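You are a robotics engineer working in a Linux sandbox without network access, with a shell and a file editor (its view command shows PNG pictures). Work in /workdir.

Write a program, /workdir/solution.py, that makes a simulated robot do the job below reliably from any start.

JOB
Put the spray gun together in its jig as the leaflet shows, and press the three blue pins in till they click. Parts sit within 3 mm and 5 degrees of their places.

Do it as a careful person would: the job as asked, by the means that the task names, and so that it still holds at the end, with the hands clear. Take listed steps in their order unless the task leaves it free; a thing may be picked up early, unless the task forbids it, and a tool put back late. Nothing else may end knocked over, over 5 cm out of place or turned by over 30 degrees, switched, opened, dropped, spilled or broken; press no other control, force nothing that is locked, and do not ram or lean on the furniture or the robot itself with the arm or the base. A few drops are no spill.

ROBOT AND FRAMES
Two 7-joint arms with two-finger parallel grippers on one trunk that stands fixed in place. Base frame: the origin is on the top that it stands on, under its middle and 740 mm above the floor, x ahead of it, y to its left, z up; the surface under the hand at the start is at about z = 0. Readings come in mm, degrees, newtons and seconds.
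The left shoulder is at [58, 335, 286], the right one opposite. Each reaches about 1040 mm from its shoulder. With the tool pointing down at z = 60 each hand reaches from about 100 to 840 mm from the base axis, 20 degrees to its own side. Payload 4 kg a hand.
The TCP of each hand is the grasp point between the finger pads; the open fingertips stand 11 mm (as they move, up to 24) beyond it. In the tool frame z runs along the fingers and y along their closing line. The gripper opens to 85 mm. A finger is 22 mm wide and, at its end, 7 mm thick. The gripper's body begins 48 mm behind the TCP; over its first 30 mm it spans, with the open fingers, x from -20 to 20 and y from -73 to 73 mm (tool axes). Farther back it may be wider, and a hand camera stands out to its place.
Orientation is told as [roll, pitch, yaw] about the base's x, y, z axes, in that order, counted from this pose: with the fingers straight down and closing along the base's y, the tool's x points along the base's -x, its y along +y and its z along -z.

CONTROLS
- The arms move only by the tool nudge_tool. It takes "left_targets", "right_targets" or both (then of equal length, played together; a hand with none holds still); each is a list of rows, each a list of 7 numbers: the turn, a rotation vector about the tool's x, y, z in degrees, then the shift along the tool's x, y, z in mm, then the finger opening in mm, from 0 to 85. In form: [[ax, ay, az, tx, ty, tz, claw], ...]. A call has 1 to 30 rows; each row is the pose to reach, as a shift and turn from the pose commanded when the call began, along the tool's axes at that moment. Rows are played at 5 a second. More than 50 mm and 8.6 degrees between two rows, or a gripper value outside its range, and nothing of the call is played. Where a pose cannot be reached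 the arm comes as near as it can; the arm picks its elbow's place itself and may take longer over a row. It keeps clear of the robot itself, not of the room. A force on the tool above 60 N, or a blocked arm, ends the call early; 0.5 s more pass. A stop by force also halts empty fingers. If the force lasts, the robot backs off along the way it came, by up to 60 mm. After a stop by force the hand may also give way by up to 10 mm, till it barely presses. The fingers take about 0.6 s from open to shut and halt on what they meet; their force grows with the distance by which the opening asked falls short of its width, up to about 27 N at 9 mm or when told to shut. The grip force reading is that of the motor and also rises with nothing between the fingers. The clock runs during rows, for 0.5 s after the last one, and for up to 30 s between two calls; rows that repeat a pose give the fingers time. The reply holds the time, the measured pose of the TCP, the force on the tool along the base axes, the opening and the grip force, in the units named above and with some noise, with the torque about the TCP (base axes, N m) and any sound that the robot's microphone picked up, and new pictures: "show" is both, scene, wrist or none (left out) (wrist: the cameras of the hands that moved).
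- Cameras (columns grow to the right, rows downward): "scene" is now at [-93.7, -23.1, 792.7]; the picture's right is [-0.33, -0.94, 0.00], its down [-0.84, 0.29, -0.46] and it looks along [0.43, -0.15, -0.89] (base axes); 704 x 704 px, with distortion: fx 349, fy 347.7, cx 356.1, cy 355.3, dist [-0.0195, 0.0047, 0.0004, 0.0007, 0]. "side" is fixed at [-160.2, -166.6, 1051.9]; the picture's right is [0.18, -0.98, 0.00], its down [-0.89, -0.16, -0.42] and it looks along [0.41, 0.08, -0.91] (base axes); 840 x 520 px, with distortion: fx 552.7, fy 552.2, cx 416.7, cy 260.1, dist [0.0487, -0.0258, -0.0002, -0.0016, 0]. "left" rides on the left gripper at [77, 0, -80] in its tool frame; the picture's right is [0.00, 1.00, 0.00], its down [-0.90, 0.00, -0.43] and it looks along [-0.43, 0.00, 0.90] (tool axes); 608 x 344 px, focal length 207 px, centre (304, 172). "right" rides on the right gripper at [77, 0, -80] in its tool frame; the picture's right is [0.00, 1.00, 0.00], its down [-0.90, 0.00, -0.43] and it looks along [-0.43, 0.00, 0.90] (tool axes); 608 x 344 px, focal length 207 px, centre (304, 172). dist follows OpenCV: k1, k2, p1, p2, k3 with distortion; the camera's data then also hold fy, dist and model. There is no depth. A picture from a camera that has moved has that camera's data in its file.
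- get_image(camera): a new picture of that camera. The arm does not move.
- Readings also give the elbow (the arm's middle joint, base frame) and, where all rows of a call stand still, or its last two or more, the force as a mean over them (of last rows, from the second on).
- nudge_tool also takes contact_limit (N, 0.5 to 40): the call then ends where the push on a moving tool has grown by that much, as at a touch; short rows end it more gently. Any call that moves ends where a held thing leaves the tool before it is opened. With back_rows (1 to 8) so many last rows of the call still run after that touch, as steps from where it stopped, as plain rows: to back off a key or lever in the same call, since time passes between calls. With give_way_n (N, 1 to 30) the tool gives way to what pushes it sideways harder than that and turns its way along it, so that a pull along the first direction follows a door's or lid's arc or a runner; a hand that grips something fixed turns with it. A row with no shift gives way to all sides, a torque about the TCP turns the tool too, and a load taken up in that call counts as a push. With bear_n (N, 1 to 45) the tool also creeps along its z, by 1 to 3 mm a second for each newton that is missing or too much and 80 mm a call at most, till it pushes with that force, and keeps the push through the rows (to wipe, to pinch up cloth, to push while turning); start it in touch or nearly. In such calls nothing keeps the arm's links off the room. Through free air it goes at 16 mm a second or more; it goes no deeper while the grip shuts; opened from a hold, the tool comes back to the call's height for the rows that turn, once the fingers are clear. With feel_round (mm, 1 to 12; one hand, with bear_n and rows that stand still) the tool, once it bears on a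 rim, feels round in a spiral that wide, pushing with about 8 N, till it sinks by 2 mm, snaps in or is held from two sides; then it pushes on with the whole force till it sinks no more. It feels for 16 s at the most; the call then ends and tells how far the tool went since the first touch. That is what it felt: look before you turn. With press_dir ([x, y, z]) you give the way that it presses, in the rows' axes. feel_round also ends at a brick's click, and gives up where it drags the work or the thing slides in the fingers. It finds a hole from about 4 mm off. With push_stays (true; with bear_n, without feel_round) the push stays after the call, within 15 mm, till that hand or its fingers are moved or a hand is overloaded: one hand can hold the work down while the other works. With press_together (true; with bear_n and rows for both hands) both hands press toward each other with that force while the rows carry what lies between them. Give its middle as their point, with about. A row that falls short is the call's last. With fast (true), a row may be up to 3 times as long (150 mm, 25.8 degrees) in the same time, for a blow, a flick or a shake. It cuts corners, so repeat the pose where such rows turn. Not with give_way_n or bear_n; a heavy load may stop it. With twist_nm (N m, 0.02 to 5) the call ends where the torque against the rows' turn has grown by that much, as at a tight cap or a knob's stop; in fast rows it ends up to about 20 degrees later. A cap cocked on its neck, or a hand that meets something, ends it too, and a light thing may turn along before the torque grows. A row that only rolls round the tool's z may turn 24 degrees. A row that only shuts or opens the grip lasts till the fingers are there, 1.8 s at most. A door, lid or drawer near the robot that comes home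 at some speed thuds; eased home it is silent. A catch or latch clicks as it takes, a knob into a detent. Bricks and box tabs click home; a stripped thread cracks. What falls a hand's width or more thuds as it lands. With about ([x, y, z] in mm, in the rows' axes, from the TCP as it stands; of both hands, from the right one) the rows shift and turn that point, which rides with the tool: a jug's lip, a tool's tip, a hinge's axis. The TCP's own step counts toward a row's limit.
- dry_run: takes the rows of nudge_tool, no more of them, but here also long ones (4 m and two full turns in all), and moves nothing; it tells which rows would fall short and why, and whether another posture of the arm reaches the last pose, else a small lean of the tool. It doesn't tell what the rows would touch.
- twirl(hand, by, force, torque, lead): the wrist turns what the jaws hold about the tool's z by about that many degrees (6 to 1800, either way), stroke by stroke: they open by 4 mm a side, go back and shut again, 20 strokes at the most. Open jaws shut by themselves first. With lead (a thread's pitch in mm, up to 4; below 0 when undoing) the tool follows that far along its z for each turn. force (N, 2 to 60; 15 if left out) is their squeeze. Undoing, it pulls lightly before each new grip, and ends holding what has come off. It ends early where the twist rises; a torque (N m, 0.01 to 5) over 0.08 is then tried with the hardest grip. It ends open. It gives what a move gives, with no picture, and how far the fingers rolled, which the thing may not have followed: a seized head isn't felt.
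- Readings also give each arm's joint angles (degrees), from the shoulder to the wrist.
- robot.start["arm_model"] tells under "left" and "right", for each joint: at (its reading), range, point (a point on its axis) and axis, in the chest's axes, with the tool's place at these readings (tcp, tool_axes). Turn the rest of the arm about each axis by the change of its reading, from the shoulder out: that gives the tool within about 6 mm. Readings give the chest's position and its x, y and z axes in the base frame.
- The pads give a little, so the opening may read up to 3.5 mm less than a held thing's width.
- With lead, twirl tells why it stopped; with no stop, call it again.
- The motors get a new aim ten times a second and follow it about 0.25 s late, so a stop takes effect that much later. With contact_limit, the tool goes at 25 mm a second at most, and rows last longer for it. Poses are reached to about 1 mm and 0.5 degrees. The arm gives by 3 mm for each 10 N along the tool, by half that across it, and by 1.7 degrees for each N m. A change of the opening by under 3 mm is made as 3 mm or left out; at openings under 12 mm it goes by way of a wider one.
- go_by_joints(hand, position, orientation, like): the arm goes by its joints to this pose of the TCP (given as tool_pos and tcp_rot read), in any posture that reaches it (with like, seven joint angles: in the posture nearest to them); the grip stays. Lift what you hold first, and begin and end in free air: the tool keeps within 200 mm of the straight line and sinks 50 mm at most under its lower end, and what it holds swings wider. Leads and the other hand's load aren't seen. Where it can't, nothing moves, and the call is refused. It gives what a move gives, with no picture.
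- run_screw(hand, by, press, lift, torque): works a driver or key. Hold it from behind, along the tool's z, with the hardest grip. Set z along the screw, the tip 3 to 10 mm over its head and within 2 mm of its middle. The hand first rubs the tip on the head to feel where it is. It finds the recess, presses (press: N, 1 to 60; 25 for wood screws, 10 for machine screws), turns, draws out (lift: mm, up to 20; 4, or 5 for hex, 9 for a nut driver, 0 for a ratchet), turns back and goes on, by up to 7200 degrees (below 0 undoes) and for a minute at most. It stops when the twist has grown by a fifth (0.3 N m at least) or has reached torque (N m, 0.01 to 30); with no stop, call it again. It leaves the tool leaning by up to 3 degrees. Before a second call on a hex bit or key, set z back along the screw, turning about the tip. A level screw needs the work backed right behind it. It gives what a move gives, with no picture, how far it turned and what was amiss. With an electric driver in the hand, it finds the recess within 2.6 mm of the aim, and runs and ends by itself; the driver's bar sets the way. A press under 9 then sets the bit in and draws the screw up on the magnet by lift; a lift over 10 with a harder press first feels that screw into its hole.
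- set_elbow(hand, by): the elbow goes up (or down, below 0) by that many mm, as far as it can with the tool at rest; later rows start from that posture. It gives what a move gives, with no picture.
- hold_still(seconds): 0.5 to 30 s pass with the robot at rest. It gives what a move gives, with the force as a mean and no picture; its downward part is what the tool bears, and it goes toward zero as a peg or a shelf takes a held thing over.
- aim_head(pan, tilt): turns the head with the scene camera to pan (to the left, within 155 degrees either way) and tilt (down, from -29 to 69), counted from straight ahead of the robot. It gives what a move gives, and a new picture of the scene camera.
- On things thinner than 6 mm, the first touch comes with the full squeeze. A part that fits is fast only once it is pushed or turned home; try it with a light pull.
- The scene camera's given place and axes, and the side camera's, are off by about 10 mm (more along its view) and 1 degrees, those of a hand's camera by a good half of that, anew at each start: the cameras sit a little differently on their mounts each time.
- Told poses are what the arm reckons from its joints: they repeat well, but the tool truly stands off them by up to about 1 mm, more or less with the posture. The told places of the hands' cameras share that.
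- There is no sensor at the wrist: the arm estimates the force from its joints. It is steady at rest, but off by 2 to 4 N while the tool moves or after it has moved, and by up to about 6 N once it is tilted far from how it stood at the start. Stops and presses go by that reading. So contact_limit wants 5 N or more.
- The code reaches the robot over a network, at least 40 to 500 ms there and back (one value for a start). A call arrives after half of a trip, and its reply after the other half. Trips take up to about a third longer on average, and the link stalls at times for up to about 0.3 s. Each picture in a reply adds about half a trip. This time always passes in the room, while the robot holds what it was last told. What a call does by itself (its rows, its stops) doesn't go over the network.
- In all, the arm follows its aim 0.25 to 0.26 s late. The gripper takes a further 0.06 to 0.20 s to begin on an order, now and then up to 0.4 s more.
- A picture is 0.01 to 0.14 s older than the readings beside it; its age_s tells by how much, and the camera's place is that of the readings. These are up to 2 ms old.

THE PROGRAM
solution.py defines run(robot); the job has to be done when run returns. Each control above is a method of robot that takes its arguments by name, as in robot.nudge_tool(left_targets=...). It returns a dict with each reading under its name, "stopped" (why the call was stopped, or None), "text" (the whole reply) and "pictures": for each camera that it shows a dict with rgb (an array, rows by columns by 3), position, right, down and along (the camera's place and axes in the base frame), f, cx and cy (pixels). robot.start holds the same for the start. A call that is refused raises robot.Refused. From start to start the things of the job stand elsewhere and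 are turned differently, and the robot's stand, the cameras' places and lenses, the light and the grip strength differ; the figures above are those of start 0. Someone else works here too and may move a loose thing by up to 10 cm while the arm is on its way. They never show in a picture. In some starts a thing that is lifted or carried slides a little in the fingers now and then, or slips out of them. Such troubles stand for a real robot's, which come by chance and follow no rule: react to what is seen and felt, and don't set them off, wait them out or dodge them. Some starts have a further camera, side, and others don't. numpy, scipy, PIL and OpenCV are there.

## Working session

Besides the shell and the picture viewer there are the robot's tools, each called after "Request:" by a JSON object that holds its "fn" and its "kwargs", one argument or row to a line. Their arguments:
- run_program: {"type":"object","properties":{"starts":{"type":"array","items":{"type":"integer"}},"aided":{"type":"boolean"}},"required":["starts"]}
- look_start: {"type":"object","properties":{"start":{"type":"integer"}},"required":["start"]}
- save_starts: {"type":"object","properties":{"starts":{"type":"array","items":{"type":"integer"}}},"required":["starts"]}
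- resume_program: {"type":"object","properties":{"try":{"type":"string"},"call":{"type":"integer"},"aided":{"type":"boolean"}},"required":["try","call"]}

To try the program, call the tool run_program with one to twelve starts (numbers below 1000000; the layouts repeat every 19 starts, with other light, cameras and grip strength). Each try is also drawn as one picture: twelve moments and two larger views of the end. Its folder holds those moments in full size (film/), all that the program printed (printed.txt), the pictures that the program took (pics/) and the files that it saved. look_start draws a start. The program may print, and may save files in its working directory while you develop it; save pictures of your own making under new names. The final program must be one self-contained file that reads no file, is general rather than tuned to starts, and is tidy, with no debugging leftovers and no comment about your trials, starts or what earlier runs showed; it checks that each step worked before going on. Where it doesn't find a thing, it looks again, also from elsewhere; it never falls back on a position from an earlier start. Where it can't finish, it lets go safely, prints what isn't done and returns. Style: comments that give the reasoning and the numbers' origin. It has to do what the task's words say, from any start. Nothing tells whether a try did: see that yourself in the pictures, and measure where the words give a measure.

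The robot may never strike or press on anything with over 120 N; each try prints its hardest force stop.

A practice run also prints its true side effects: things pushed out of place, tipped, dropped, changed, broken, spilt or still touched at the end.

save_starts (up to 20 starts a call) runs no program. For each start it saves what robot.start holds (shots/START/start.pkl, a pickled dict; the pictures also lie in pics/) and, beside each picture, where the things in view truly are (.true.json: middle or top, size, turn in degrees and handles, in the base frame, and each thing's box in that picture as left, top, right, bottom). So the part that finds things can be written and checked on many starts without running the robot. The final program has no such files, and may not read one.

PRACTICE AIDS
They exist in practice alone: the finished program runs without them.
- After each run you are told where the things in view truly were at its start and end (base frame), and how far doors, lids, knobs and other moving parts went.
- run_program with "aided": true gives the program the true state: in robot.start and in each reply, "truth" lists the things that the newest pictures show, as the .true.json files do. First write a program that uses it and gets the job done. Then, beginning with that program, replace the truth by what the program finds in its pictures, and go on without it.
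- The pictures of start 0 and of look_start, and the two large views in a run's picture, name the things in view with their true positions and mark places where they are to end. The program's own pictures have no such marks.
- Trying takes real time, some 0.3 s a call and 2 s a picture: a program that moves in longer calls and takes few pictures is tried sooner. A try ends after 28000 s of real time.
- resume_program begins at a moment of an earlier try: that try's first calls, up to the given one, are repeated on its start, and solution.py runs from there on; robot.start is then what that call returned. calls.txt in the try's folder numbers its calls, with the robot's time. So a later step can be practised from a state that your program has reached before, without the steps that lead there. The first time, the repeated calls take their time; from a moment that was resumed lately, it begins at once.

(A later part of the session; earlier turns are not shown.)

```bash
cd /workdir; cat src/f_arm.py src/i_find.py
```

```text
# ----------------------------------------------------------------------------
# Moving an arm.
# ----------------------------------------------------------------------------

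JUMP = 60  # degrees; no joint turns that far between two neighbouring poses of a smooth path


class Mishap(Exception):
    """A step didn't go as meant; it can be tried again."""


class Refusal(Mishap):
    """A move can't be made, or not to its end, though nothing was touched."""


def tool_pose(place, yaw, lean=0.0):
    """The tool pointing down, its camera toward yaw; lean tips the fingers toward that side."""
    return flat(*place[:2], yaw + 180, place[2]) @ frame(turn=(0, lean, 0)) @ DOWN


def heading_and_lean(pose):
    """The tool's turn, split into a turn about the upright and a tilt before it."""
    x, y, z, w = Rotation.from_matrix((pose @ DOWN)[:3, :3]).as_quat()
    heading = np.degrees(2 * np.arctan2(z, w))
    return heading, turn_of(flat(0, 0, -heading) @ pose @ DOWN)


class Arm:
    """One arm with its hand and camera."""

    def __init__(self, station, side):
        self.station, self.side = station, side
        self.chain = Chain(station.reply, side)
        self.aim, self.opening = self.pose, 85.0  # as last commanded
        self.mount = None  # the camera's true place in its told one, once it is measured
        self.load = None  # (shape, pose in the tool frame) of what the hand holds

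    def reading(self, name):
        return np.array(self.station.reply[f"{self.side}_{name}"], float)

    @property
    def pose(self):
        turn = Rotation.from_euler("xyz", self.reading("tcp_rot"), degrees=True)
        return frame(self.reading("tool_pos"), turn.as_rotvec(degrees=True)) @ DOWN

    @property
    def joints(self):
        return self.reading("joint angles")

    @property
    def gap(self):
        return float(self.reading("finger_gap"))

    def skin(self):
        """Points round the hand and its load, in the tool frame."""
        points = hand_points(5 * round(self.gap / 5))
        if self.load:
            shape, held = self.load
            points = np.vstack([points, carry(held, shape.corners[::3])])
        return points

    def strain(self, joints, room):
        """A cost for each posture: near a joint's end, a singular point or an obstacle."""
        if not len(joints):
            return np.zeros(0)
        slack = np.minimum(joints - self.chain.low, self.chain.high - joints)
        slack[:, 3] = np.minimum(slack[:, 3] + 3, joints[:, 3] - 18)  # a straight elbow is weak
        balls = self.chain.forward(joints)[1]
        headroom = room.headroom(balls[:, 3:])  # the first three balls are the shoulder's own
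        sunk = (self.chain.shoulder[2] + self.chain.links[0] - balls[:, 8, 2]) / 200
        cost = ((np.maximum(22 - slack, 0) / 9) ** 2).sum(1) + sunk ** 2
        cost += (np.maximum(18 - np.abs(joints[:, [1, 5]]), 0) / 12).sum(1) ** 2
        cost += np.maximum(25 - headroom, 0) / 12
        return np.where((slack.min(1) > 5) & (headroom > 0), cost, np.inf)

    def cost(self, pose, room, points, above=0):
        """How bad the best way is to stand in this pose; points are the hand's skin.

        What is lower than the level above doesn't count as an obstacle.
        """
        rub = room.rub(np.maximum(carry(pose, points), (-np.inf, -np.inf, above)))
        if rub > 20:
            return np.inf
        return 2 * rub + self.strain(self.chain.postures(pose), room).min(initial=np.inf)

    def paths(self, goal, room):
        """Rows of poses from here to the goal, the low and straight ones first.

        The others bend round the shoulder, or away from what stands behind the jig.  The
        tool turns the short way, or as the joints would take it, or the long way; or it
        does all of its turning at one end.
        """
        start, shoulder = self.pose, complex(*self.chain.shoulder[:2])
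        (heading, lean), (last_heading, last_lean) = map(heading_and_lean, (start, goal))
        a, b = (complex(*pose[:2, 3]) - shoulder for pose in (start, goal))
        back = complex(*self.station.jig[:2, 1])
        ways = [lambda t: a + (b - a) * t, lambda t: a * (b / a) ** t,
                lambda t: a + (b - a) * t - 90 * np.sqrt(4 * t * (1 - t)) * back]

        def shares(angle):
            return np.linspace(0, 1, int(max(abs(b - a) / 45, angle / 18, 2)) + 2)

        def turning(turn):
            return np.array([flat(0, 0, heading + t * turn) @ frame(turn=lean + t * (last_lean - lean)) @ DOWN
                             for t in shares(max(abs(turn), np.linalg.norm(last_lean - lean)))])

        short = (last_heading - heading + 180) % 360 - 180
        turns = [turning(short), turning(short - np.copysign(360, short))]
        rows = list(itertools.product(turns, ways))
        for row in turns:
            first, last = np.repeat(row[[0, -1], None], len(row), 1)
            rows += [(np.vstack([row, last]), lambda t: ways[0](np.maximum(2 * t - 1, 0))),
                     (np.vstack([first, row]), lambda t: ways[0](np.minimum(2 * t, 1)))]
        ends = self.chain.postures(goal)
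        if len(ends):
            change = ends - self.joints
            change = change[np.argmin(self.strain(ends, room) + abs(change).max(1) / 100)]
            swung = self.chain.forward(self.joints + np.outer(shares(abs(change).max()), change))[0]
            rows[3:3] = [(swung, ways[0]), (swung, None)]
        for rise, (row, way) in itertools.product((0, 50, 130, 240), rows):
            row, t = row.copy(), np.linspace(0, 1, len(row))
            if way:
                row[:, 0, 3], row[:, 1, 3] = (shoulder + way(t)).real, (shoulder + way(t)).imag
            row[:, 2, 3] = start[2, 3] + t * (goal[2, 3] - start[2, 3]) + rise
            steps = np.linspace(0, rise, 1 + round(rise / 48))
            yield np.array([shifted(start, z * UP) for z in steps] + list(row[1:-1])
                           + [shifted(goal, z * UP) for z in steps[::-1]])

    def thread(self, poses, room):
        """The cheapest unbroken row of postures through the poses (Viterbi), and its cost."""
        layers, choices, total = [self.joints[None]], [], np.zeros(1)
        for k, pose in enumerate(poses[1:], 2):
            postures = self.chain.postures(pose)
            if not len(postures):
                return None, np.inf
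            jump = np.abs(postures[:, None] - layers[-1]).max(2)
            step = total + (jump / 40) ** 2 + 60 * (jump > JUMP)
            weight = 2.0 if k == len(poses) else 0.15  # the hand works at the end
            total = step.min(1) + weight * self.strain(postures, room)
            layers.append(postures)
            choices.append(step.argmin(1))
        picks = [total.argmin()]
        for choice in choices[::-1]:
            picks.insert(0, choice[picks[0]])
        return [layer[k] for layer, k in zip(layers, picks)], total.min()

    def swing(self, start, first, last, room, rubs):
        """Whether the straight way between two postures is as free as one with these rubs.

        start is the tool's pose in the first of them.
        """
        shares = np.linspace(0, 1, 4 + int(np.abs(last - first).max() / 5))[:, None]
        poses, balls = self.chain.forward(first + shares * (last - first))
        poses[:, :3, 3] += (1 - shares) * (start[:3, 3] - poses[0, :3, 3])
        places = poses[:, :3, 3]
        ends = places[[0, -1], 2]
        # go_by_joints would make a detour of its own for a wide or a deep swing, and a
        # load is kept low so that it can't fall far.
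        stray = np.linalg.norm(places - places[0] - shares * (places[-1] - places[0]), axis=1)
        if (stray.max() > 130 or places[:, 2].min() < ends.min() - 25
                or (self.load and places[:, 2].max() > ends.max() + 25)
                or room.headroom(balls[1:, 3:]).min() < -15):
            return False
        skin = self.skin()
        own = np.array([room.rub(carry(pose, skin)) for pose in poses])
        return own.max() < rubs.max() + 0.1 and own.mean() < rubs.mean() + 0.03

    def hop(self, pose, posture):
        """One move by the joints; tells whether the robot took the order."""
        turn = Rotation.from_matrix((pose @ DOWN)[:3, :3])
        try:
            self.station.call("go_by_joints", hand=self.side, position=pose[:3, 3].tolist(),
                              orientation=turn.as_euler("xyz", degrees=True).tolist(),
                              like=posture.tolist())
        except Refusal:
            return False
        self.arrive(pose)
        try:
            self.check(pose, 8)
        finally:
            if self.station.reply["stopped"]:  # it may have met what the map lacks: rise off that
                self.nudge((shifted(self.aim, 50 * UP), self.opening, 12))
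        return True

    def route(self, goal, room):
        """The best of the paths: its poses, its postures, and how much the hand rubs in each."""
        skin, routes = self.skin(), []
        for order, poses in enumerate(self.paths(goal, room)):
            rubs = np.array([room.rub(carry(pose, skin)) for pose in poses])
            extra = rubs.max() - max(rubs[0], rubs[-1]) + rubs[1:-1].mean()
            postures, cost = self.thread(poses, room) if extra < 3 + rubs[0] else (None, np.inf)
            if cost == np.inf:
                continue
            # Where a joint has to unwind, the hand swings off the path.  Unless that swing
            # is known to be free, it is the last choice, and only high over the bench.
            for k, (a, b) in enumerate(itertools.pairwise(postures)):
                if np.abs(b - a).max() > JUMP and not self.swing(poses[k], a, b, room, rubs[k:k + 2]):
                    cost += 100 if poses[k:k + 2, 2, 3].min() > 230 else np.inf
            routes.append((cost + 40 * extra + 0.4 * order, poses, postures, rubs))
            if cost < 25 and extra < 0.05:
                break
        cost, *best = min(routes, key=lambda route: route[0], default=[np.inf])
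        if cost == np.inf:
            raise Refusal("the arm finds no free way")
        return best

    def follow(self, room, poses, postures, rubs):
        """Go along a route, in as few joint moves as keep clear of the room."""
        here = 0
        while here < len(poses) - 1:
            for k in range(len(poses) - 1, here, -1):
                free = k == here + 1 or self.swing(self.pose, self.joints, postures[k], room,
                                                   rubs[here:k + 1])
                if free and self.hop(poses[k], postures[k]):
                    break
            else:
                self.glide(poses[k])
            here = k

    def travel(self, goal):
        """Go through free air to the goal; failing that, by way of an upright pose over it."""
        room = self.station.room(self, passing=True)
        try:
            self.follow(room, *self.route(goal, room))
        except Refusal:
            with contextlib.suppress(Refusal):
                upright = flat(*goal[:2, 3], heading_and_lean(goal)[0], goal[2, 3] + 80) @ DOWN
                self.follow(room, *self.route(upright, room))
            self.follow(room, *self.route(goal, room))

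    def check(self, goal, within):
        if self.station.reply["stopped"]:
            raise Mishap(self.station.reply["stopped"].split(";")[0])
        if apart(self.pose, goal)[0] > within:
            raise Refusal("a move fell short")

    def nudge(self, *legs, **options):
        """Go along straight legs, each (goal, opening, mm a row); tells what stopped the move."""
        rows, last = [], self.aim
        for goal, opening, stride in legs:
            step = inverse(last) @ goal
            distance, angle = apart(last, goal)
            for share in np.linspace(0, 1, int(max(distance / stride, angle / 6)) + 2)[1:]:
                row = inverse(self.aim) @ last @ frame(share * step[:3, 3], share * turn_of(step))
                rows.append([*turn_of(row).tolist(), *row[:3, 3].tolist(), float(np.clip(opening, 0, 85))])
            last, self.opening = goal, opening
        reply = self.station.call("nudge_tool", **{self.side + "_targets": rows + rows[-1:]}, **options)
        self.arrive(last)
        return reply["stopped"]

    def arrive(self, goal):
        """Rows count from the commanded pose: the goal, unless the arm ended elsewhere."""
        missed = self.station.reply["stopped"] or apart(self.pose, goal)[0] > 3
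        self.aim = self.pose if missed else goal

    def glide(self, goal, opening=None, stride=25):
        """A short straight move that should meet nothing."""
        self.nudge((goal, self.opening if opening is None else opening, stride))
        self.check(goal, 4)

    def set_fingers(self, opening):
        self.nudge((self.aim, opening, 1))


# ----------------------------------------------------------------------------
# Finding a part.
# ----------------------------------------------------------------------------

SURE = 0.45  # a true fit has over half of its outline on edges, a false one under a quarter
# How far a fit may stray (x, y, z and the turns about them) for a part that lies flat, for a
# long one that may be propped on something, and for a small one that has fallen.
LEVEL, ASKEW, FALLEN = (4, 4, 0.2, 0.05, 0.05, 6), (4, 4, 5, 4, 4, 6), (4, 4, 3, 12, 12, 8)


def fit_part(part, views, place, sigma):
    """The part's fitted pose, and the share of its outline that lies on edges."""
    targets = []
    for view in views:
        pipes = view.mask(PIPES, place(np.zeros(len(sigma))), 1) if part is VALVE_PART else 0
        targets += [(view, shape, place, view.hidden | pipes) for shape in part.edges]
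    x, counts, shares = fit(targets, sigma, (10,) * (part is VALVE_PART) + (7, 5, 3, 2, 2))
    return place(x), np.dot(counts, shares) / max(sum(counts), 20)


def fit_near(part, views, pose, sigma):
    middle = carry(pose, part.shape.middle)
    return fit_part(part, views, lambda x: about(middle, x[:3], x[3:]) @ pose, sigma)


def fit_blob(view, shape, pose, hidden=0, margin=5):
    """For a thing with no clean edge: match the middle and the long axis of its colour.

    That is taken within margin pixels.  Returns the pose, and how well the two patches
    then cover each other.
    """
    def moments(mask):
        points = view.on_plane(np.argwhere(mask)[:, ::-1], middle[2])
        (xx, xy), (_, yy) = np.cov(points[:, :2].T)
        return points.mean(0), np.degrees(np.arctan2(2 * xy, xx - yy)) / 2

    shown, middle = 1 - (view.hidden | hidden), carry(pose, shape.middle)
    for _ in range(4):
        own = view.mask(shape, pose) * shown
        blob = view.colours[shape.colour] * view.mask(shape, pose, margin) * shown
        if min(own.sum(), blob.sum()) < 20:
            return pose, 0.0
        (spot, heading), (true_spot, true_heading) = moments(own), moments(blob)
        turn = 0 if abs(pose[2, 0]) > 0.7 else (true_heading - heading + 90) % 180 - 90
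        pose = about(spot, true_spot - spot, turn * UP) @ pose
    own = view.mask(shape, pose) * shown
    return pose, (own * blob).sum() / np.maximum(own, blob).sum()


def coiled(view, pose):
    """How much of the light's change along a lying spring has the pitch of its turns (0 to 1)."""
    along = np.arange(-11.25, 11.25, 0.25)
    light = sample(view.rgb, view.project(carry(pose, box(along, (0,), (4.7,))))).mean(1)
    light = light - np.polyval(np.polyfit(along, light, 2), along)
    return abs(np.mean(light * np.exp(2j * np.pi * along / 3.75))) * np.sqrt(2) / (light.std() + 1)


def fit_pin(part, views, pose):
    """Fit a lying pin.  It is level, or tipped by 11 degrees onto its point, or propped.

    One picture hardly tells which; one from behind and one from the side do.  The arm errs
    differently in each, so the last one alone then gives the place.
    """
    edge = np.array([9, 0, -5.75])  # of the head; it tips about this

    def tipped(tilt):
        return lambda x: (frame(carry(pose, edge) + x[:3], (yaw_of(pose) + x[3]) * UP)
                          @ frame(turn=(0, tilt + x[4], 0)) @ frame(-edge))

    if len(views) == 1:
        return fit_part(part, views, tipped(5.5), (4, 4, 0.2, 6, 3))
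    seen, share = fit_part(part, views, tipped(5.5), (4, 4, 0.7, 6, 8))
    tilt = -np.degrees(np.arcsin(seen[2, 0]))
    if not -7 < tilt < 18:
        return seen, share
    return fit_part(part, views[-1:], tipped(11 * (tilt > 5.5)), (4, 4, 0.2, 6, 0.5))


def brass_poses(view):
    """Poses of the valve that put its block and its two nozzles on three blobs of brass.

    These also find it where it lies askew across the jig, whose white passes for steel.
    """
    marks = np.array([(0, 0, 5)] + [carry(flat(*end), (9.7, 0, 0)) for end in TUBES])
    _, _, stats, centres = cv2.connectedComponentsWithStats(np.uint8(view.colours["yellow"]))
    for pixels in itertools.permutations(centres[1:][stats[1:, 4] > 40], 3):
        spots = view.on_plane(pixels, RIM)
        if (np.abs(cdist(spots, spots) - cdist(marks, marks)).max() < 30
                and np.cross(*(spots[1:] - spots[0]))[2] > 0):
            start = flat(*spots[0, :2], np.angle(complex(*(spots[0] - spots[1])[:2]), deg=True), RIM)

            def misses(x):
                seen = view.project(carry(start @ frame(x[:3], x[3:]), marks))
                return np.r_[(seen - pixels).ravel(), x / (30, 30, 10, 6, 6, 20)]

            best = optimize.least_squares(misses, np.zeros(6))
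            if best.cost < 12:  # five standard deviations
                yield start @ frame(best.x[:3], best.x[3:])


class Finder:
    """Searches the pictures for parts, and takes more pictures where it has to."""

    def __init__(self, station):
        self.station = station
        self.proof = None  # the picture in which a part was last spotted

    def ground(self, spot):
        """The height of what a small thing at this spot would lie on."""
        def within(corners, pose):
            local = carry(inverse(pose), spot)[:2]
            return cv2.pointPolygonTest(np.float32(corners[:, :2]), local.tolist(), False) >= 0

        station = self.station
        if within(OUTLINE, station.jig) and not within(WINDOW, station.jig):
            return TOP if station.case is GUN else 14.5 if within(POCKET, station.jig) else FLOOR
        for shape, pose in [(PLATE, station.jig), *station.slabs.items()]:
            if within(cv2.convexHull(np.float32(shape.corners[:, :2]))[:, 0], pose):
                return shape.top(np.eye(4))
        return 0

    def locate(self, part, views, pose):
        """The pose of a part that rests at about this one, and how well it fits the pictures."""
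        view = views[-1]
        if part is SPRING_PART:
            pose, share = fit_blob(view, SPRING, pose)
            return pose, share if part.stands(pose) else min(share, coiled(view, pose))
        if part.shape is PIN and not part.stands(pose):
            return fit_pin(part, views, pose)
        level = fit_near(part, [view], pose, LEVEL)
        if part.shape.size < 100 and not (part is CATCH_PART
                                          and any(map(self.ground, carry(pose, CATCH.corners[::3])))):
            return level  # there is nothing to prop it up, or its tilt wouldn't show
        # One picture leaves the height open, so a second is searched along its line of sight.
        ray = unit(carry(pose, part.shape.middle) - views[0].eye)
        askew, share = max((fit_near(part, views, shifted(pose, far * ray), FALLEN if part is CATCH_PART else ASKEW)
                            for far in (0, -12, 12)[:2 * len(views) - 1]), key=lambda find: find[1])
        # A wide thing that isn't on the bench itself is likely to be propped on something.
        propped = part.shape.size > 150 and pose[2, 3] > part.rests[0][2, 3] + 2
        if share < level[1] + (-0.05 if propped else 0.12):
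            return level
        return fit_near(part, [view], askew, LEVEL)  # the arm errs differently in each picture

    def sightings(self, part, views):
        """Rough poses of the part on the bench, the likeliest first.

        The spring is a mere speck from afar, so the block that it is kept on stands for it.
        """
        shape, rest = (BLOCK, np.eye(4)) if part is SPRING_PART else (part.shape, part.rests[0])
        finds = [find for view in views for find in search(view, shape, rest)]
        for score, pose in sorted(finds, key=lambda find: -find[0])[:4]:
            if score > 0.33 and self.station.jig_distance(carry(pose, shape.middle)) > 0:
                if shape is BLOCK:
                    self.station.note_slab(BLOCK, pose)
                    pose = pose @ lying(20) @ part.rests[0]
                yield pose

    def forget(self, part, pose):
        """The part has been taken from this pose, so the old pictures no longer count there."""
        for view in self.station.overviews:
            margin = 2 + int(12 * view.f[0] / np.linalg.norm(view.eye - pose[:3, 3]))  # 12 mm
            view.hidden |= view.mask(part.shape, pose, margin)

    def spot(self, part, view, near, radius):
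        """The part's pose in a close picture, or None if it isn't within radius of near."""
        station, long = self.station, part.shape.size > 100
        pins = [(station.jig @ place)[:3, 3] for done, place in station.fitted.items() if done.shape is PIN]

        def close(spot):
            return (np.linalg.norm((spot - near)[:2]) < radius + part.shape.size / 2
                    and all(np.linalg.norm((spot - pin)[:2]) > 14 for pin in pins))

        def bears(level, spot):
            """A long part lies on the bench or across the jig, a small one on what is under it."""
            if long:
                return level == 0 or (level in (FLOOR, RIM, TOP)
                                      and station.jig_distance(spot) < part.shape.size / 3)
            return level == self.ground(spot)

        if part is SPRING_PART:
            for score, pose in search(view, BLOCK, np.eye(4), None, close)[:1]:
                if score > 0.5:
                    station.note_slab(BLOCK, pose)
        finds = []
        for rest, level in itertools.product(part.rests, (0, 6, FLOOR, 14.5, RIM, TOP)):
            def wanted(spot):
                return close(spot) and bears(level, spot)

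            # A thing on end is a mere dot from above: it counts only on the open bench.
            backdrop = "bench" if part.stands(rest) else None
            for score, pose in search(view, part.shape, lying(level) @ rest, backdrop, wanted)[:3]:
                middle = carry(pose, part.shape.middle)
                if score > 0.3 and wanted(middle):
                    pose, share = self.locate(part, [view], pose)
                    if share > SURE:
                        doubt = (np.linalg.norm(middle - near) + level * long) / 200
                        doubt += 0.15 * (rest is not part.rests[0])
                        finds.append((score + share - doubt, pose))
        if part is VALVE_PART and not finds:
            finds = [(share, pose) for rough in brass_poses(view)
                     for pose, share in [fit_near(part, [view], rough, ASKEW)] if share > SURE]
        if not finds:
            return None
        pose, self.proof = max(finds, key=lambda find: find[0])[1], view
        station.take_in(view, radius=1.2 * view.eye[2], without=view.mask(part.shape, pose, 3))
        return pose

    def guesses(self, part, last):
        """Poses near which the part may be, in the order in which they are worth a look."""
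        station = self.station
        if last is not None:
            yield last
        yield from self.sightings(part, station.overviews)
        for arm in station.arms:
            if arm not in station.parked:
                station.park(arm)
        for aim in HEAD_AIMS[:3]:
            yield from self.sightings(part, [station.overview(aim)])
        yield part.lying_at(station.jig[:3, 3])
        # At last the hands look over all of the bench, from the jig outward.
        spots = box(np.arange(50, 900, 190), np.arange(-700, 701, 200), (0,))
        for spot in sorted(spots, key=station.jig_distance):
            if distance_to(station.bench.bare)[cells(spot)] < 120:
                yield part.lying_at(spot)
```

```bash
cd /workdir; ls runs | tail -25; cat dev/show.py dev/lg.py dev/ck.py dev/feel.py dev/hooks.py dev/drops.py; python3 dev/show.py 22_35 58:1.4 60:1.4 63:1.4 70:1.4 
```

```text
018_start13
019_start1
019_start2
019_start4
019_start5
020_start19
020_start20
020_start21
020_start22
020_start23
020_start24
020_start25
020_start26
020_start27
020_start28
021_start27
022_start29
022_start30
022_start31
022_start32
022_start33
022_start34
022_start35
022_start36
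022_start37
# show.py RUN  vN[:scale] ... : pictures with the last fit of each shape drawn in; "c" suffix crops
exec(open('dev/env.py').read())
run=rundir(sys.argv[1]); fits=load(run+"/fits.pkl"); ims=[]
for a in sys.argv[2:]:
    c=a.endswith('c'); a=a.rstrip('c'); n,s=(a.split(':')+['1.5'])[:2]; n=int(n); v=getview(run,n); items={}
    for F in fits:
        for k,name,pose in F:
            if k==n and name in globals() and not(c and name in('SHELL','PLATE','GUN')): items[name]=(globals()[name],pose)
    if items: im=draw(v,list(items.values()),float(s),pad=25,whole=not c)
    else: im=gam(cv2.resize(np.uint8(np.clip(v.rgb[...,::-1],0,255)),None,fx=float(s),fy=float(s),interpolation=cv2.INTER_CUBIC),.6)
    if not c:
        cs,_=cv2.findContours(cv2.resize(v.hidden,im.shape[1::-1],interpolation=cv2.INTER_NEAREST),cv2.RETR_LIST,cv2.CHAIN_APPROX_SIMPLE); cv2.drawContours(im,cs,-1,(0,140,255),1)
    if v.d['tool'] is not None: im=np.ascontiguousarray(im[::-1,::-1])
    cv2.putText(im,str(n),(4,16),0,.6,(0,0,255),2); ims.append(im)
mont(ims,max(1,min(len(ims),1900//max(i.shape[1] for i in ims))),'tmp/a.png')
# lg.py RUN from to [min share]: compact log between two call numbers
import sys,re,glob
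k=sys.argv[1].split('_'); run=sorted(glob.glob(f'/workdir/runs/{int(k[0]):03d}_start'+(k[1] if len(k)>1 else '*')))[0]
a,b=int(sys.argv[2]),int(sys.argv[3]); least=float(sys.argv[4]) if len(sys.argv)>4 else 0.42; n=0
for l in open(run+'/log.txt'):
    m=re.match(r'\s+#(\d+) ',l)
    if m: n=int(m[1])
    m=re.match(r'\s+(fit|blob) v(\d+)',l)
    if m: n=int(m[2])
    if a<=n<=b:
        if l.startswith('    fit') and ('PLATE' in l or float(l.split()[-1].split('/')[0])<least): continue
        print(re.sub(r'\s+',' ',l.strip()).replace('-0,','0,').replace('-0)','0)')[:140])
exec(open('dev/replay.py').read())
class _Loader(pickle.Unpickler):
    def persistent_load(self, k): return PARTS[k[1]] if k[0] == 'part' else [*PARTS[k[1]].grips, *PARTS[k[1]].ferry, *PARTS[k[1]].passing][k[2]] if k[0] == 'grip' else globals()[k[1]] if k[0] == 'name' else Fake
def cks(run): return sorted(int(f.split('ck')[-1][:-7]) for f in glob.glob(run+'/ck*.pkl.gz'))
def getck(run,n): return _Loader(gzip.open(f'{run}/ck{n}.pkl.gz')).load()[0]

def _insert(self, part, place):
    arm, station = self.arm, self.station
    self.bring(station.jig @ place, part.engage + 8)
    view = station.view(arm); self.see_load(part, view)
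    station.see_jig(view, view.mask(part.shape, arm.pose @ arm.load[1], 5))
    for along, across in _OFF:
        closing = unit(arm.pose[:3, 1] * [1, 1, 0])
        aside = along * np.cross(closing, UP) + across * closing
        short = self.lower(part, shifted(station.jig @ place, aside), part.engage, 8)
        if short > 2:
            t = station.reply['time_s']
            r = station.call("nudge_tool", **{arm.side + "_targets": [[0.] * 7] * 2}, bear_n=9, feel_round=4, press_dir=(-arm.aim[2, :3]).tolist())
            arm.aim = arm.pose
            log('   FEEL', along, across, round(r['time_s'] - t), 's', round(arm.pose[2, 3] - (station.jig @ place @ inverse(arm.load[1]))[2, 3], 1), r['text'].split('\n')[0][:260])
        self.lift(part)
        station.view(arm)
    raise SystemExit
_OFF = [(0, 0), (2.5, 0), (0, 2.5), (0, -2.5), (-2.5, 0), (0, 0)]
Job.insert = _insert
def run(robot):
    job = restore(robot, '/workdir/runs/020_start27/ck100.pkl.gz')
    try: job.assemble()
    except SystemExit: pass


# ---- development hooks ----
import pickle, time as _time, gzip as _gz, os as _os, builtins as _bi, traceback as _tb
np.set_printoptions(suppress=True, linewidth=220, precision=2)
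_N = [0]; _S = []; _TRUE = {}; _LOG = open('log.txt', 'w', buffering=1); _NOTES = []; _HELD = [None]
def log(*a): _bi.print(*a, file=_LOG)
def print(*a): log(*a); _NOTES.append(f"#{_N[0]} " + " ".join(map(str, a)).replace("Setback: ", "")[:70])
def P(pose): return f"({pose[0,3]:.1f},{pose[1,3]:.1f},{pose[2,3]:.1f}|{heading_and_lean(pose)[0]:.0f},{heading_and_lean(pose)[1][0]:.0f},{heading_and_lean(pose)[1][1]:.0f})"
def PP(pose): return f"({pose[0,3]:.1f},{pose[1,3]:.1f},{pose[2,3]:.1f}|{turn_of(pose).round(1)})"
def _name(x): return next((k for k, v in globals().items() if v is x), '?')
_OURS = ('safety catch', 'trigger', 'trigger spring', 'gun valve', 'gun cover', 'gun shell', 'parts block')
def _truth(r):
    seen = {}
    for t in r.get('truth') or []:
        seen.setdefault(t['name'], []).append((*t['centre'], t['yaw'], t.get('tilt', 0)))
    for name, now in seen.items():
        old = _TRUE.setdefault(name, list(now))
        for t in now:
            if not any(np.abs(np.subtract(t, o)).max() < 1.5 for o in old):
                if name in _OURS or name == 'push pin' or any(np.abs(np.subtract(t, o))[:3].max() < 60 for o in old) and name == 'leaflet':
                    log('      TRUTH', name, [int(a) for a in t])
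                if name in _OURS: old[:] = [t]
                else: old.append(t)
_call = Station.call
def _logged(self, control, **a):
    if not _S: _S.append(self); _truth(self.reply)
    try: r = _call(self, control, **a)
    except Mishap as e: log('   REFUSED', control, np.round(a.get('position', 0)), np.round(a.get('like', 0)), str(e)[:150]); raise
    _N[0] += 1
    side = a.get('hand') or next((k[:-8] for k in a if k.endswith('_targets')), None)
    if side:
        arm = next(x for x in self.arms if x.side == side)
        extra = f" q{arm.joints.round().astype(int).tolist()}".replace(', ', ',') if 'like' in a else f" gap {arm.gap:.1f} F{arm.reading('force').round(0).astype(int).tolist()}"
        if 'like' in a and np.abs(arm.joints - a['like']).max() > 25: extra += f" UNLIKE{np.round(a['like']).astype(int).tolist()}".replace(', ', ',')
        if 'feel_round' in a: extra += ' FEEL'
        stop = (r['stopped'] or ''); stop = 'TOUCH' if 'as much as was asked' in stop else stop[:90]
        if arm.load and r.get('truth'):
            mid = carry(arm.pose @ arm.load[1], arm.load[0].middle)
            t = min(r['truth'], key=lambda t: np.linalg.norm(t['centre'] - mid)); d = (t['centre'] - mid) @ arm.pose[:3, :3]
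            if np.linalg.norm(d) < 30: extra += f" off{d.round(1)}"
        log(f"  #{_N[0]} {r['time_s']:.0f}s {side[0]} {control[:2]} {P(arm.pose)}{extra}", stop, r['heard'] or '')
    _truth(r)
    return r
Station.call = _logged
_view = Station.view
def _viewed(self, arm=None):
    v = _view(self, arm); v.number = _N[0]
    name = arm.side if arm else 'scene'
    pickle.dump(dict(picture=self.reply['pictures'][name], pose=v.pose, gains=self.gains[name], hidden=v.hidden, tool=arm.pose if arm else None, gap=arm.gap if arm else None, load=arm.load[1] if arm and arm.load else None, jig=self.jig, plate=self.plate, mount=arm.mount if arm else None, truth=self.reply.get('truth'), fitted=[PARTS.index(p) for p in self.fitted]), open(f'v{_N[0]:03d}.pkl', 'wb'))
    return v
Station.view = _viewed
_fit = fit; _K = [0]; _F = []
def fit(targets, sigma, *a, **k):
    x, n, s = _fit(targets, sigma, *a, **k)
    names = [_name(t[1]) for t in targets]
    log(f"    fit v{getattr(targets[0][0], 'number', 0)}", '+'.join(names[:2]), x[:12].round(1), *[f'{b:.2f}/{a}' for a, b in zip(n, s)])
    _F.append([(getattr(t[0], 'number', 0), nm, t[2](x)) for t, nm in zip(targets, names)]); pickle.dump(_F, open('fits.pkl', 'wb'))
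    return x, n, s
_options = Job.options
def _opts(self, part, pose, above=0):
    r = _options(self, part, pose, above)
    log('    options', PP(pose), above, *[f"{w.arm.side[0]}{'F' if w.place is None else 'D'}{[*part.grips, *part.ferry, *part.passing].index(w.grip)}:{w.cost:.1f}" for w in r[:4]])
    return r
Job.options = _opts
_blob = fit_blob
def fit_blob(view, shape, pose, *a, **k):
    p, s = _blob(view, shape, pose, *a, **k); log(f"    blob v{view.number}", PP(p), 'moved', (p - pose)[:2, 3].round(1), round(float(s), 2), f'coiled {coiled(view, p):.2f}' if shape is SPRING else '')
    _F.append([(view.number, _name(shape), p)]); pickle.dump(_F, open('fits.pkl', 'wb'))
    return p, s
_sits = Job.sits
def _sat(self, part, view):
    r = _sits(self, part, view); log('    sits', part.name, r); return r
Job.sits = _sat
_travel = Arm.travel
def _trav(self, goal):
    st = self.station
    def dump(name): pickle.dump(d, _gz.open(name, 'wb', 1))
    d = dict(side=self.side, goal=goal, jig=st.jig, reply={k: v for k, v in st.reply.items() if k not in ('pictures', 'text', 'truth')}, heights=np.float16(st.room(self) and st.heights), load=self.load and self.load[1], shape=self.load and _name(self.load[0])); n = _N[0]
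    try: _travel(self, goal)
    except Mishap as e: log('   TRAVEL FAILED', n, P(goal), e); dump(f'x{n:03d}.pkl.gz'); raise
    dump(f't{n:03d}.pkl.gz')
Arm.travel = _trav

class _Saver(pickle.Pickler):
    def persistent_id(self, x):
        if isinstance(x, Part): return ('part', PARTS.index(x))
        if isinstance(x, Grip): return next(('grip', i, [*p.grips, *p.ferry, *p.passing].index(x)) for i, p in enumerate(PARTS) if x in [*p.grips, *p.ferry, *p.passing])
        if isinstance(x, Shape) or (isinstance(x, type) and globals().get(x.__name__) is x):
            if _name(x) != '?': return ('name', _name(x))
        if _S and x is _S[0].robot: return ('robot', 0)
class _Loader(pickle.Unpickler):
    def persistent_load(self, k): return PARTS[k[1]] if k[0] == 'part' else [*PARTS[k[1]].grips, *PARTS[k[1]].ferry, *PARTS[k[1]].passing][k[2]] if k[0] == 'grip' else globals()[k[1]] if k[0] == 'name' else self.robot
def checkpoint(job, part):
    for v in job.station.overviews: v.__dict__.pop('colours', None)
    if _S:
        with _gz.open(f'ck{_N[0]}.pkl.gz', 'wb', 1) as f: _Saver(f).dump((job, _N[0]))
    log(f'===== {part.name} at call {_N[0]}')
def restore(robot, path):
    L = _Loader(_gz.open(path)); L.robot = robot; job, _N[0] = L.load(); _S.append(job.station)
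    return job
_step = Job.step
def _stepped(self, part):
    checkpoint(self, part)
    try: return _step(self, part)
    except Mishap: raise
    except Exception: log(_tb.format_exc()); raise
Job.step = _stepped
_run = run
def run(robot):
    try: _run(robot)
    finally:
        _bi.print(' | '.join(_NOTES)[-1200:], f"[{_S[0].reply['time_s']:.0f}s]")
_lower = Job.lower
def _lowered(self, part, pose, *a, **k):
    _lower(self, part, pose, *a, **k); r = (self.arm.pose @ self.arm.load[1] - pose)[2, 3]; log(f'    lower {part.name} short {r:.1f}'); return r
Job.lower = _lowered

# ---- stress test: every part is dropped once on its way ----
_bring = Job.bring; _DROPPED = set(); _RNG = []
def _brought(self, pose, rise):
    arm, st = self.arm, self.station
    part = next(p for p in PARTS if p not in st.fitted)
    if part in _DROPPED: return _bring(self, pose, rise)
    if not _RNG: _RNG.append(np.random.default_rng(int(abs(st.jig[0, 3] * 1000 + arm.pose[1, 3] * 77777))))
    rng = _RNG[0]; _DROPPED.add(part)
    tool = pose @ inverse(arm.load[1]); goal = shifted(tool, max(CARRY - carry(tool, arm.skin())[:, 2].min(), rise) * UP)
    room = st.room(arm, passing=True)
    poses, postures, rubs = arm.route(goal, room)
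    k = int(rng.integers(1, len(poses)))
    if k > 1: arm.follow(room, poses[:k], postures[:k], rubs[:k])
    tilt = {CATCH_PART: 22, TRIGGER_PART: 22, SPRING_PART: 15}.get(part, 3)
    end = shifted(poses[k], (8 if tilt > 5 else 0) * UP) @ frame(turn=(rng.uniform(-tilt, tilt), rng.uniform(-8, 8) * (tilt > 5), 0))
    step = inverse(arm.aim) @ end; mid = arm.aim @ frame(0.6 * step[:3, 3], 0.6 * turn_of(step))
    arm.nudge((mid, 0, 25), (end, arm.gap + 14, 25)); arm.glide(shifted(poses[k], 8 * UP), 0); arm.set_fingers(0)
    raise Mishap(f'DROP {part.name[:4]}')
Job.bring = _brought
```

View /workdir/tmp/a.png

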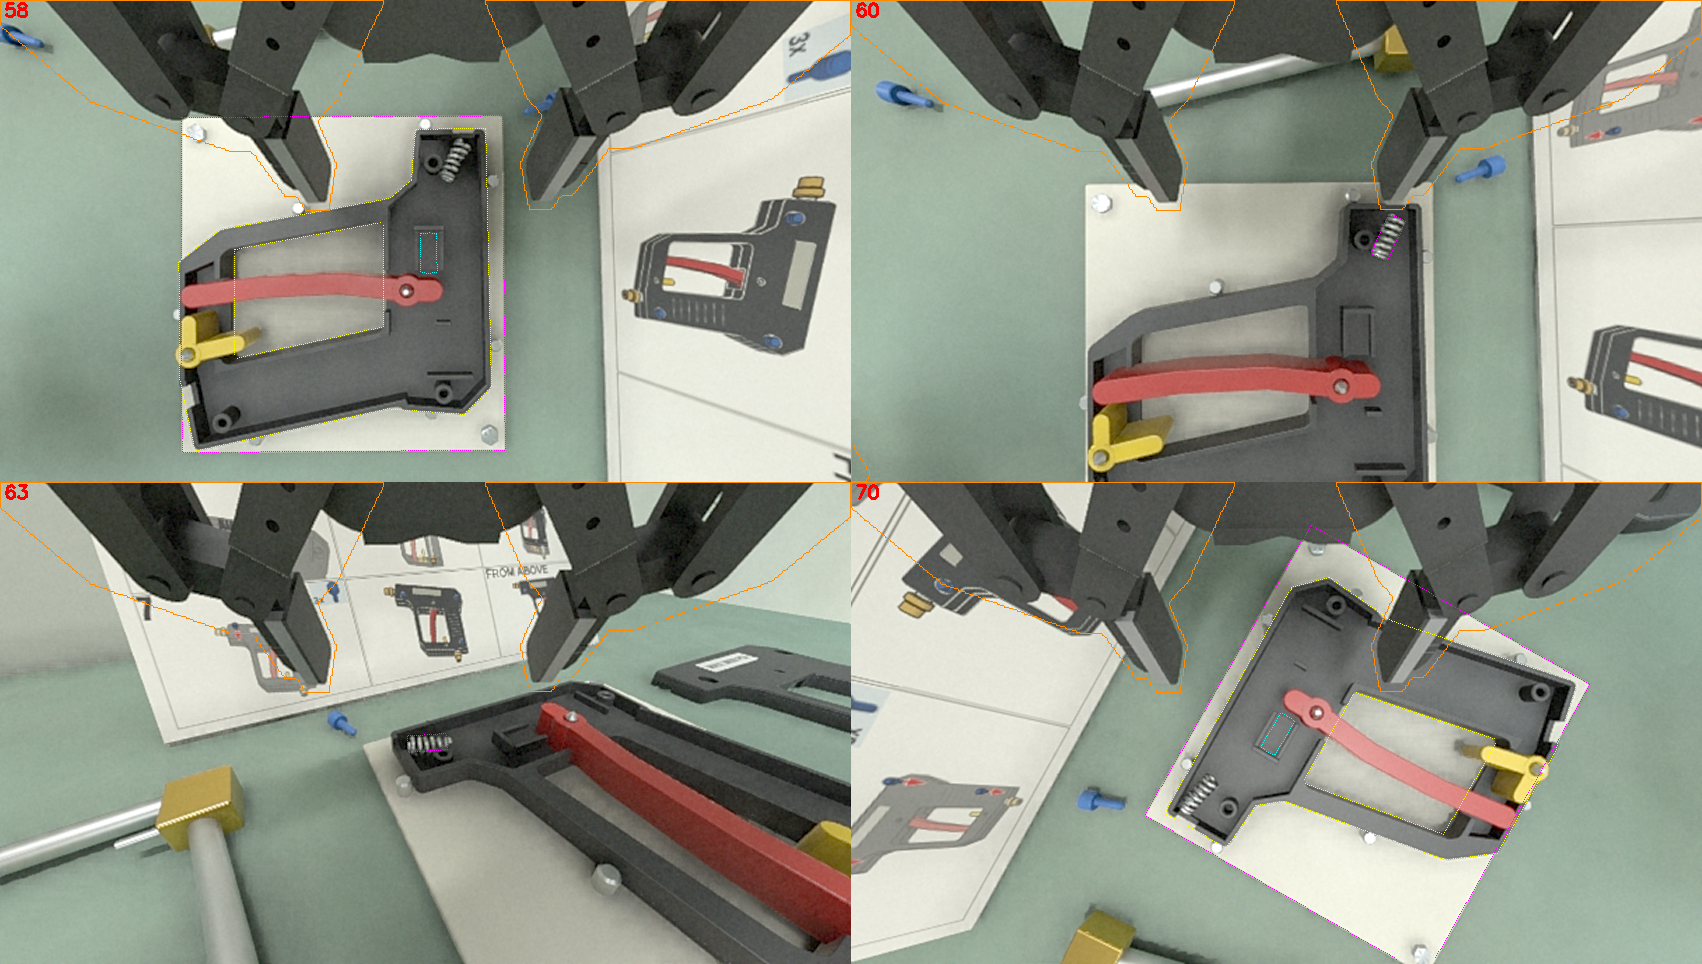

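```bash
cd /workdir; for d in runs/020_* runs/022_*; do echo "$d: $(grep -h '^Setback' $d/log.txt | cut -c10-60 | tr '\n' '|' | cut -c1-330)"; done; python3 dev/lg.py 22_29 100 112 0.6; echo ....; python3 dev/lg.py 22_29 160 200 0.7
```

```text
runs/020_start19: 
runs/020_start20: 
runs/020_start21: the spring doesn't seem to sit right.|
runs/020_start22: 
runs/020_start23: the safety catch isn't where it was.|stopped (right hand): the held thing left the tool.|stopped (right hand): the held thing left the tool.|
runs/020_start24: the valve slipped out of the fingers.|
runs/020_start25: 
runs/020_start26: the pin 1 isn't where it was.|
runs/020_start27: the pin 1 doesn't go down to its place.|
runs/020_start28: the trigger slipped out of the fingers.|the valve slipped out of the fingers.|the cover isn't where it was.|the cover slipped out of the fingers.|
runs/022_start29: the fingers don't get down to the pin 1.|the pin 2 doesn't seem to sit right.|no hand can take the pin 3 as it lies.|no hand can take the pin 3 as it lies.|
runs/022_start30: 
runs/022_start31: 
runs/022_start32: 
runs/022_start33: 
runs/022_start34: 
runs/022_start35: stopped (right hand): the held thing left the tool.|the fingers didn't close on the spring.|the spring slipped out of the fingers.|the fingers don't get down to the spring.|the spring isn't where it was.|the spring isn't where it was.|the fingers don't get down to the spring.|the spring isn't where it was.|the spring isn't where
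runs/022_start36: 
runs/022_start37: the trigger isn't where it was.|the valve doesn't seem to sit right.|
fit v100 PIN [ 0.2 0.7 -0. -1.2 -0.3] 1.00/33
fit v100 PIN [ 0.1 -0.1 0. 0. -0. 0.6] 0.89/18
options (492.5,-98.9,6.5|[ 2.9 4.7 -64.2]) 0 rD0:3.6 rD1:4.8 lD0:8.3 lD1:9.1
#101 275s r go (437.1,-104.0,72.0|169,-3,5) q[54,36,33,113,-34,35,-11]
#102 280s r go (382.0,-89.7,88.3|132,22,32) q[64,49,14,90,17,72,-109]
#103 283s r go (363.8,-85.1,93.6|116,0,55) q[76,54,14,94,30,74,-148]
#105 285s r go (482.0,-77.6,61.9|116,0,55) q[58,62,2,78,44,79,-145]
fit v104 PIN+PIN [ 0.4 -0.5 0.6 -0.2 -6.2] 0.85/26 0.84/31
fit v106 PIN [ 1. -1.9 -0. -0.3 0. ] 0.77/31
#107 291s r nu (489.1,-90.4,26.1|116,1,60) gap 25.2 F[1, 0, -4] TOUCH
#108 292s r nu (489.2,-90.3,26.1|116,0,60) gap 25.2 F[0, -2, 1]
Setback: the fingers don't get down to the pin 1.
#109 294s r nu (489.2,-90.3,26.2|116,1,60) gap 31.1 F[0, -1, -3]
#110 297s r nu (481.8,-76.9,59.6|116,0,60) gap 85.0 F[0, 0, -3]
===== pin 1 at call 110
options (493.3,-100.3,5.7|[ 0. 0. -64.6]) 120 lD0:11.4 rD0:11.7 lD1:11.9 rD1:12.9
#111 303s r go (316.9,-377.5,209.2|155,11,-18) q[-40,23,-46,110,17,76,-39]
TRUTH push pin [467, -22, 5, 179, 78]
#112 309s r go (172.8,-639.6,339.6|200,0,0) q[-135,27,-95,96,27,87,57]
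....
#160 464s r go (183.5,201.8,65.6|210,0,48) q[70,60,-46,110,103,80,-147]
fit v161 PIN [ 1.3 0.6 -0. -0.2 0.5] 0.88/32
#162 468s r nu (197.1,209.7,26.3|209,0,46) gap 25.2 F[0, -1, 1]
#163 470s r nu (197.1,209.7,26.3|209,0,46) gap 11.9 F[0, -1, 1]
TRUTH push pin [214, 219, 6, -55, 90]
#164 472s r nu (197.0,209.3,74.2|209,0,46) gap 11.9 F[4, -2, -2] off[ 0.2 -0.1 -1. ]
TRUTH push pin [214, 219, 54, -55, 90]
#165 477s r go (302.6,-16.4,78.6|164,23,-3) q[40,48,-26,90,22,71,-90] off[ 0.1 0.6 -0.9]
TRUTH push pin [297, -27, 53, 2, 46]
#166 479s r go (320.6,-54.3,79.5|154,22,-11) q[37,45,-13,92,6,68,-76] off[ 0.5 -0.4 -1.1]
TRUTH push pin [311, -61, 54, -11, 38]
#167 482s r go (390.9,-205.5,82.6|113,9,-33) q[-2,40,0,108,-30,59,-43] off[-0.3 -0.2 -1. ]
TRUTH push pin [381, -192, 60, -64, 14]
#168 483s r go (426.7,-281.0,83.6|89,0,-38) q[-22,39,0,117,-48,51,-30] off[ 0.3 -0.1 -1. ]
TRUTH push pin [427, -263, 62, -92, 6]
#170 487s r nu (428.1,-277.9,59.9|90,0,-37) gap 11.9 F[4, 0, 3] off[ 1.2 0.2 -0.3]
TRUTH push pin [428, -260, 38, -91, 5]
lower pin 2 short 1.2
#171 488s r nu (429.0,-278.9,58.9|90,0,-37) gap 18.5 F[1, 0, 3] off[-0.5 0.9 -0.6]
#172 491s r nu (428.5,-289.9,100.1|90,0,-36) gap 85.0 F[1, -1, 1]
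blob v173 (427.8,-249.1,51.3|[ 69.1 69.4 -69.1]) moved [-0.8 10.3] 0.51
sits pin 2 False
Setback: the pin 2 doesn't seem to sit right.
===== pin 2 at call 173
#174 496s r go (415.5,-244.7,97.6|112,0,9) q[23,26,2,120,15,35,-101]
#175 499s r go (411.2,-228.8,96.2|120,0,25) q[38,29,2,122,40,39,-130]
blob v176 (427.8,-258.1,50.6|[ 69.1 69.4 -69.1]) moved [-0.3 2.2] 0.76
sits pin 2 True
#177 504s r go (428.1,-260.7,102.0|180,0,0) q[-26,39,-54,115,43,48,-53]
#178 505s r nu (427.7,-259.9,83.7|180,0,0) gap 0.0 F[1, 0, -2]
#179 510s r nu (428.8,-261.9,62.9|180,1,0) gap 0.0 F[3, -2, 2] TOUCH snap
TRUTH push pin [428, -261, 25, -91, 1]
#180 512s r nu (427.9,-260.1,97.8|180,0,0) gap 84.7 F[1, -1, -2]
===== pin 3 at call 180
options (494.0,-99.2,5.8|[ 0. 0. -64.5]) 120 lD0:10.0 lD1:10.1 rD0:12.0 rD1:12.9
#181 523s r go (173.3,-640.2,339.8|200,0,0) q[-136,21,-88,96,21,84,65]
#182 528s l go (354.0,191.7,171.8|154,0,15) q[98,20,92,135,-42,38,50]
#183 532s l go (470.0,-94.4,63.3|150,0,25) q[69,44,29,103,-42,16,17]
options (643.1,-131.5,6.6|[ -7.9 0.6 170.7]) 0 rD0:inf rD1:inf lD0:inf lD1:inf
Setback: no hand can take the pin 3 as it lies.
===== pin 3 at call 184
options (643.1,-131.5,6.6|[ -7.9 0.6 170.7]) 120 rD0:inf rD1:inf lD0:inf lD1:inf
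#185 537s l go (425.2,-50.7,71.3|158,-8,15) q[74,43,30,99,-10,33,-23]
#186 544s l go (542.8,-129.3,88.4|180,0,55) q[64,55,1,93,90,47,-139]
options (611.9,-117.0,6.6|[ 8.2 0.3 -176. ]) 0 rD0:inf rD1:inf lD0:inf lD1:inf
Setback: no hand can take the pin 3 as it lies.
===== pin 3 at call 187
options (611.9,-117.0,6.6|[ 8.2 0.3 -176. ]) 120 rD0:inf rD1:inf lD0:inf lD1:inf
#188 547s l go (453.7,-122.0,101.5|180,0,45) q[69,46,0,99,73,43,-129]
#189 549s l go (535.9,-118.0,107.8|180,0,40) q[51,48,-12,88,71,45,-112]
options (494.0,-99.2,5.8|[ 0. 0. -64.5]) 120 lD0:7.0 lD1:7.1 rD0:15.0 rD1:15.9
#191 555s l go (464.9,-111.5,63.9|180,0,25) q[51,48,-12,90,51,40,-97]
#193 564s l go (270.2,389.8,248.0|166,0,8) q[-120,30,-125,129,26,63,-5]
#194 568s l go (173.4,640.2,340.4|160,0,0) q[-135,27,-95,96,27,87,58]
options (98.9,51.5,5.8|[ 0. 0. 151.5]) 120 lD0:3.4 lD1:4.5 rD0:6.2 rD1:7.1
#197 582s l go (338.8,225.3,170.2|-77,0,15) q[31,17,-1,117,13,57,-143]
#198 586s l go (122.0,57.9,64.3|0,0,25) q[100,51,68,129,-61,76,-169]
fit v199 PIN [ 1.2 -0.7 -0. -0.7 0.2] 0.97/36
options (105.5,51.1,6.6|[ -7.6 1.9 152.1]) 0 lD0:2.8 lD1:4.4 rD0:5.2 rD1:6.8
#200 590s l go (216.8,116.6,94.3|-28,0,54) q[68,61,46,96,-32,98,-156]
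```

```bash
cd /workdir; python3 dev/show.py 22_29 106:1.4 173:1.4 184:1.4 187:1.4; grep -n "TRUTH push" runs/022_start29/log.txt | head -8; python3 dev/lg.py 22_37 78 95 0.5
```

```text
239:      TRUTH push pin [467, -22, 5, 179, 78]
259:      TRUTH push pin [467, -23, 5, -175, 78]
261:      TRUTH push pin [466, -23, 53, -175, 78]
263:      TRUTH push pin [442, -44, 50, 109, 55]
265:      TRUTH push pin [436, -66, 51, 43, 31]
267:      TRUTH push pin [436, -79, 53, 23, 23]
269:      TRUTH push pin [434, -93, 55, 4, 15]
271:      TRUTH push pin [430, -109, 58, -14, 8]
blob v78 (319.8,-228.5,20.4|[ -0. -0. -91.9]) moved [-0.2 0.3] 0.82 coiled 0.92
sits spring True
===== valve at call 78
options (360.2,-67.5,9.5|[ -0. -0. -90.]) 120 lD0:2.7 lF1:15.9 lF6:15.9 lF2:17.6
#79 249s l go (294.0,21.8,155.6|60,0,25) q[13,24,-26,118,-23,40,101]
fit v80 BRASS [ 3.5 -2.5 -0. 0. 0. 0.2] 0.94/81
fit v80 BRASS [ 3.6 -2.6 0. 0.1 0.1 0.2] 0.94/80
options (360.6,-65.4,9.5|[ -0. 0. -89.8]) 0 lD0:2.7 lF1:15.7 lF6:15.7 lF2:17.5
#81 258s l go (316.0,-70.4,75.4|190,0,0) q[76,41,29,100,-25,47,-45]
fit v82 BRASS [-0.1 0.6 0.6 0. -0.1 0.1] 0.89/140
fit v80 BRASS+BRASS [-0.1 0.3 0.8 0.3 0. 0. ] 0.89/74 0.88/141
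fit v80 BRASS+BRASS [ -0.2 0.5 -11.2 0.3 0. 0. ] 0.83/69 0.87/119
fit v80 BRASS+BRASS [-0. 0.1 12.8 0.3 0. 0. ] 0.85/87 0.83/150
#83 263s l nu (315.9,-69.6,30.7|190,0,0) gap 20.0 F[-1, 0, 2]
#84 264s l nu (316.0,-69.8,30.9|190,0,0) gap 11.5 F[-1, 0, 2]
#85 266s l nu (315.7,-69.9,78.3|190,0,0) gap 11.5 F[0, 1, -1] off[-0.5 -0.6 0.5]
TRUTH gun valve [276, -4, 57, -90, 0]
#86 269s l go (288.1,-292.6,78.3|189,0,0) q[70,61,0,49,0,71,-79] off[0.2 0.4 0.6]
TRUTH gun valve [250, -227, 57, -91, 0]
fit v87 BRASS [ 0.6 -0. -0.3 -1.9 1.3 -0.1] 0.98/87
#88 273s l nu (287.9,-293.4,42.3|189,-2,-1) gap 11.5 F[-1, 1, 1] off[-0.6 -0.1 -1.5]
TRUTH gun valve [249, -227, 23, -91, 2]
lower valve short 1.5
#89 274s l nu (288.0,-293.6,43.8|189,-2,-1) gap 18.1 F[0, 0, 3] off[-0.7 -0.2 2.8]
TRUTH gun valve [249, -227, 20, -90, 0]
#90 277s l nu (287.8,-293.5,86.1|189,-2,-1) gap 84.7 F[0, 0, 0]
fit v91 BRASS [ 0.5 -1.2 0.7 -1. -0.9 0.3] 0.88/124
sits valve False
Setback: the valve doesn't seem to sit right.
===== valve at call 91
#92 281s l go (219.5,-208.7,166.2|150,0,25) q[85,33,1,95,30,41,-75]
fit v93 BRASS [ 0.2 -0.7 -0.5 -0.5 -0.4 -0.1] 0.80/75
sits valve True
===== cover at call 93
options (391.6,-581.7,0.0|[ -0. -0. -147.]) 120 rD2:11.1 rF3:22.5 rF8:22.7 rF4:24.8
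#94 295s l go (202.3,104.2,230.5|154,0,16) q[157,36,128,133,-33,57,14]
#95 301s l go (177.9,551.1,321.7|159,0,3) q[38,21,130,112,-18,83,118]
```

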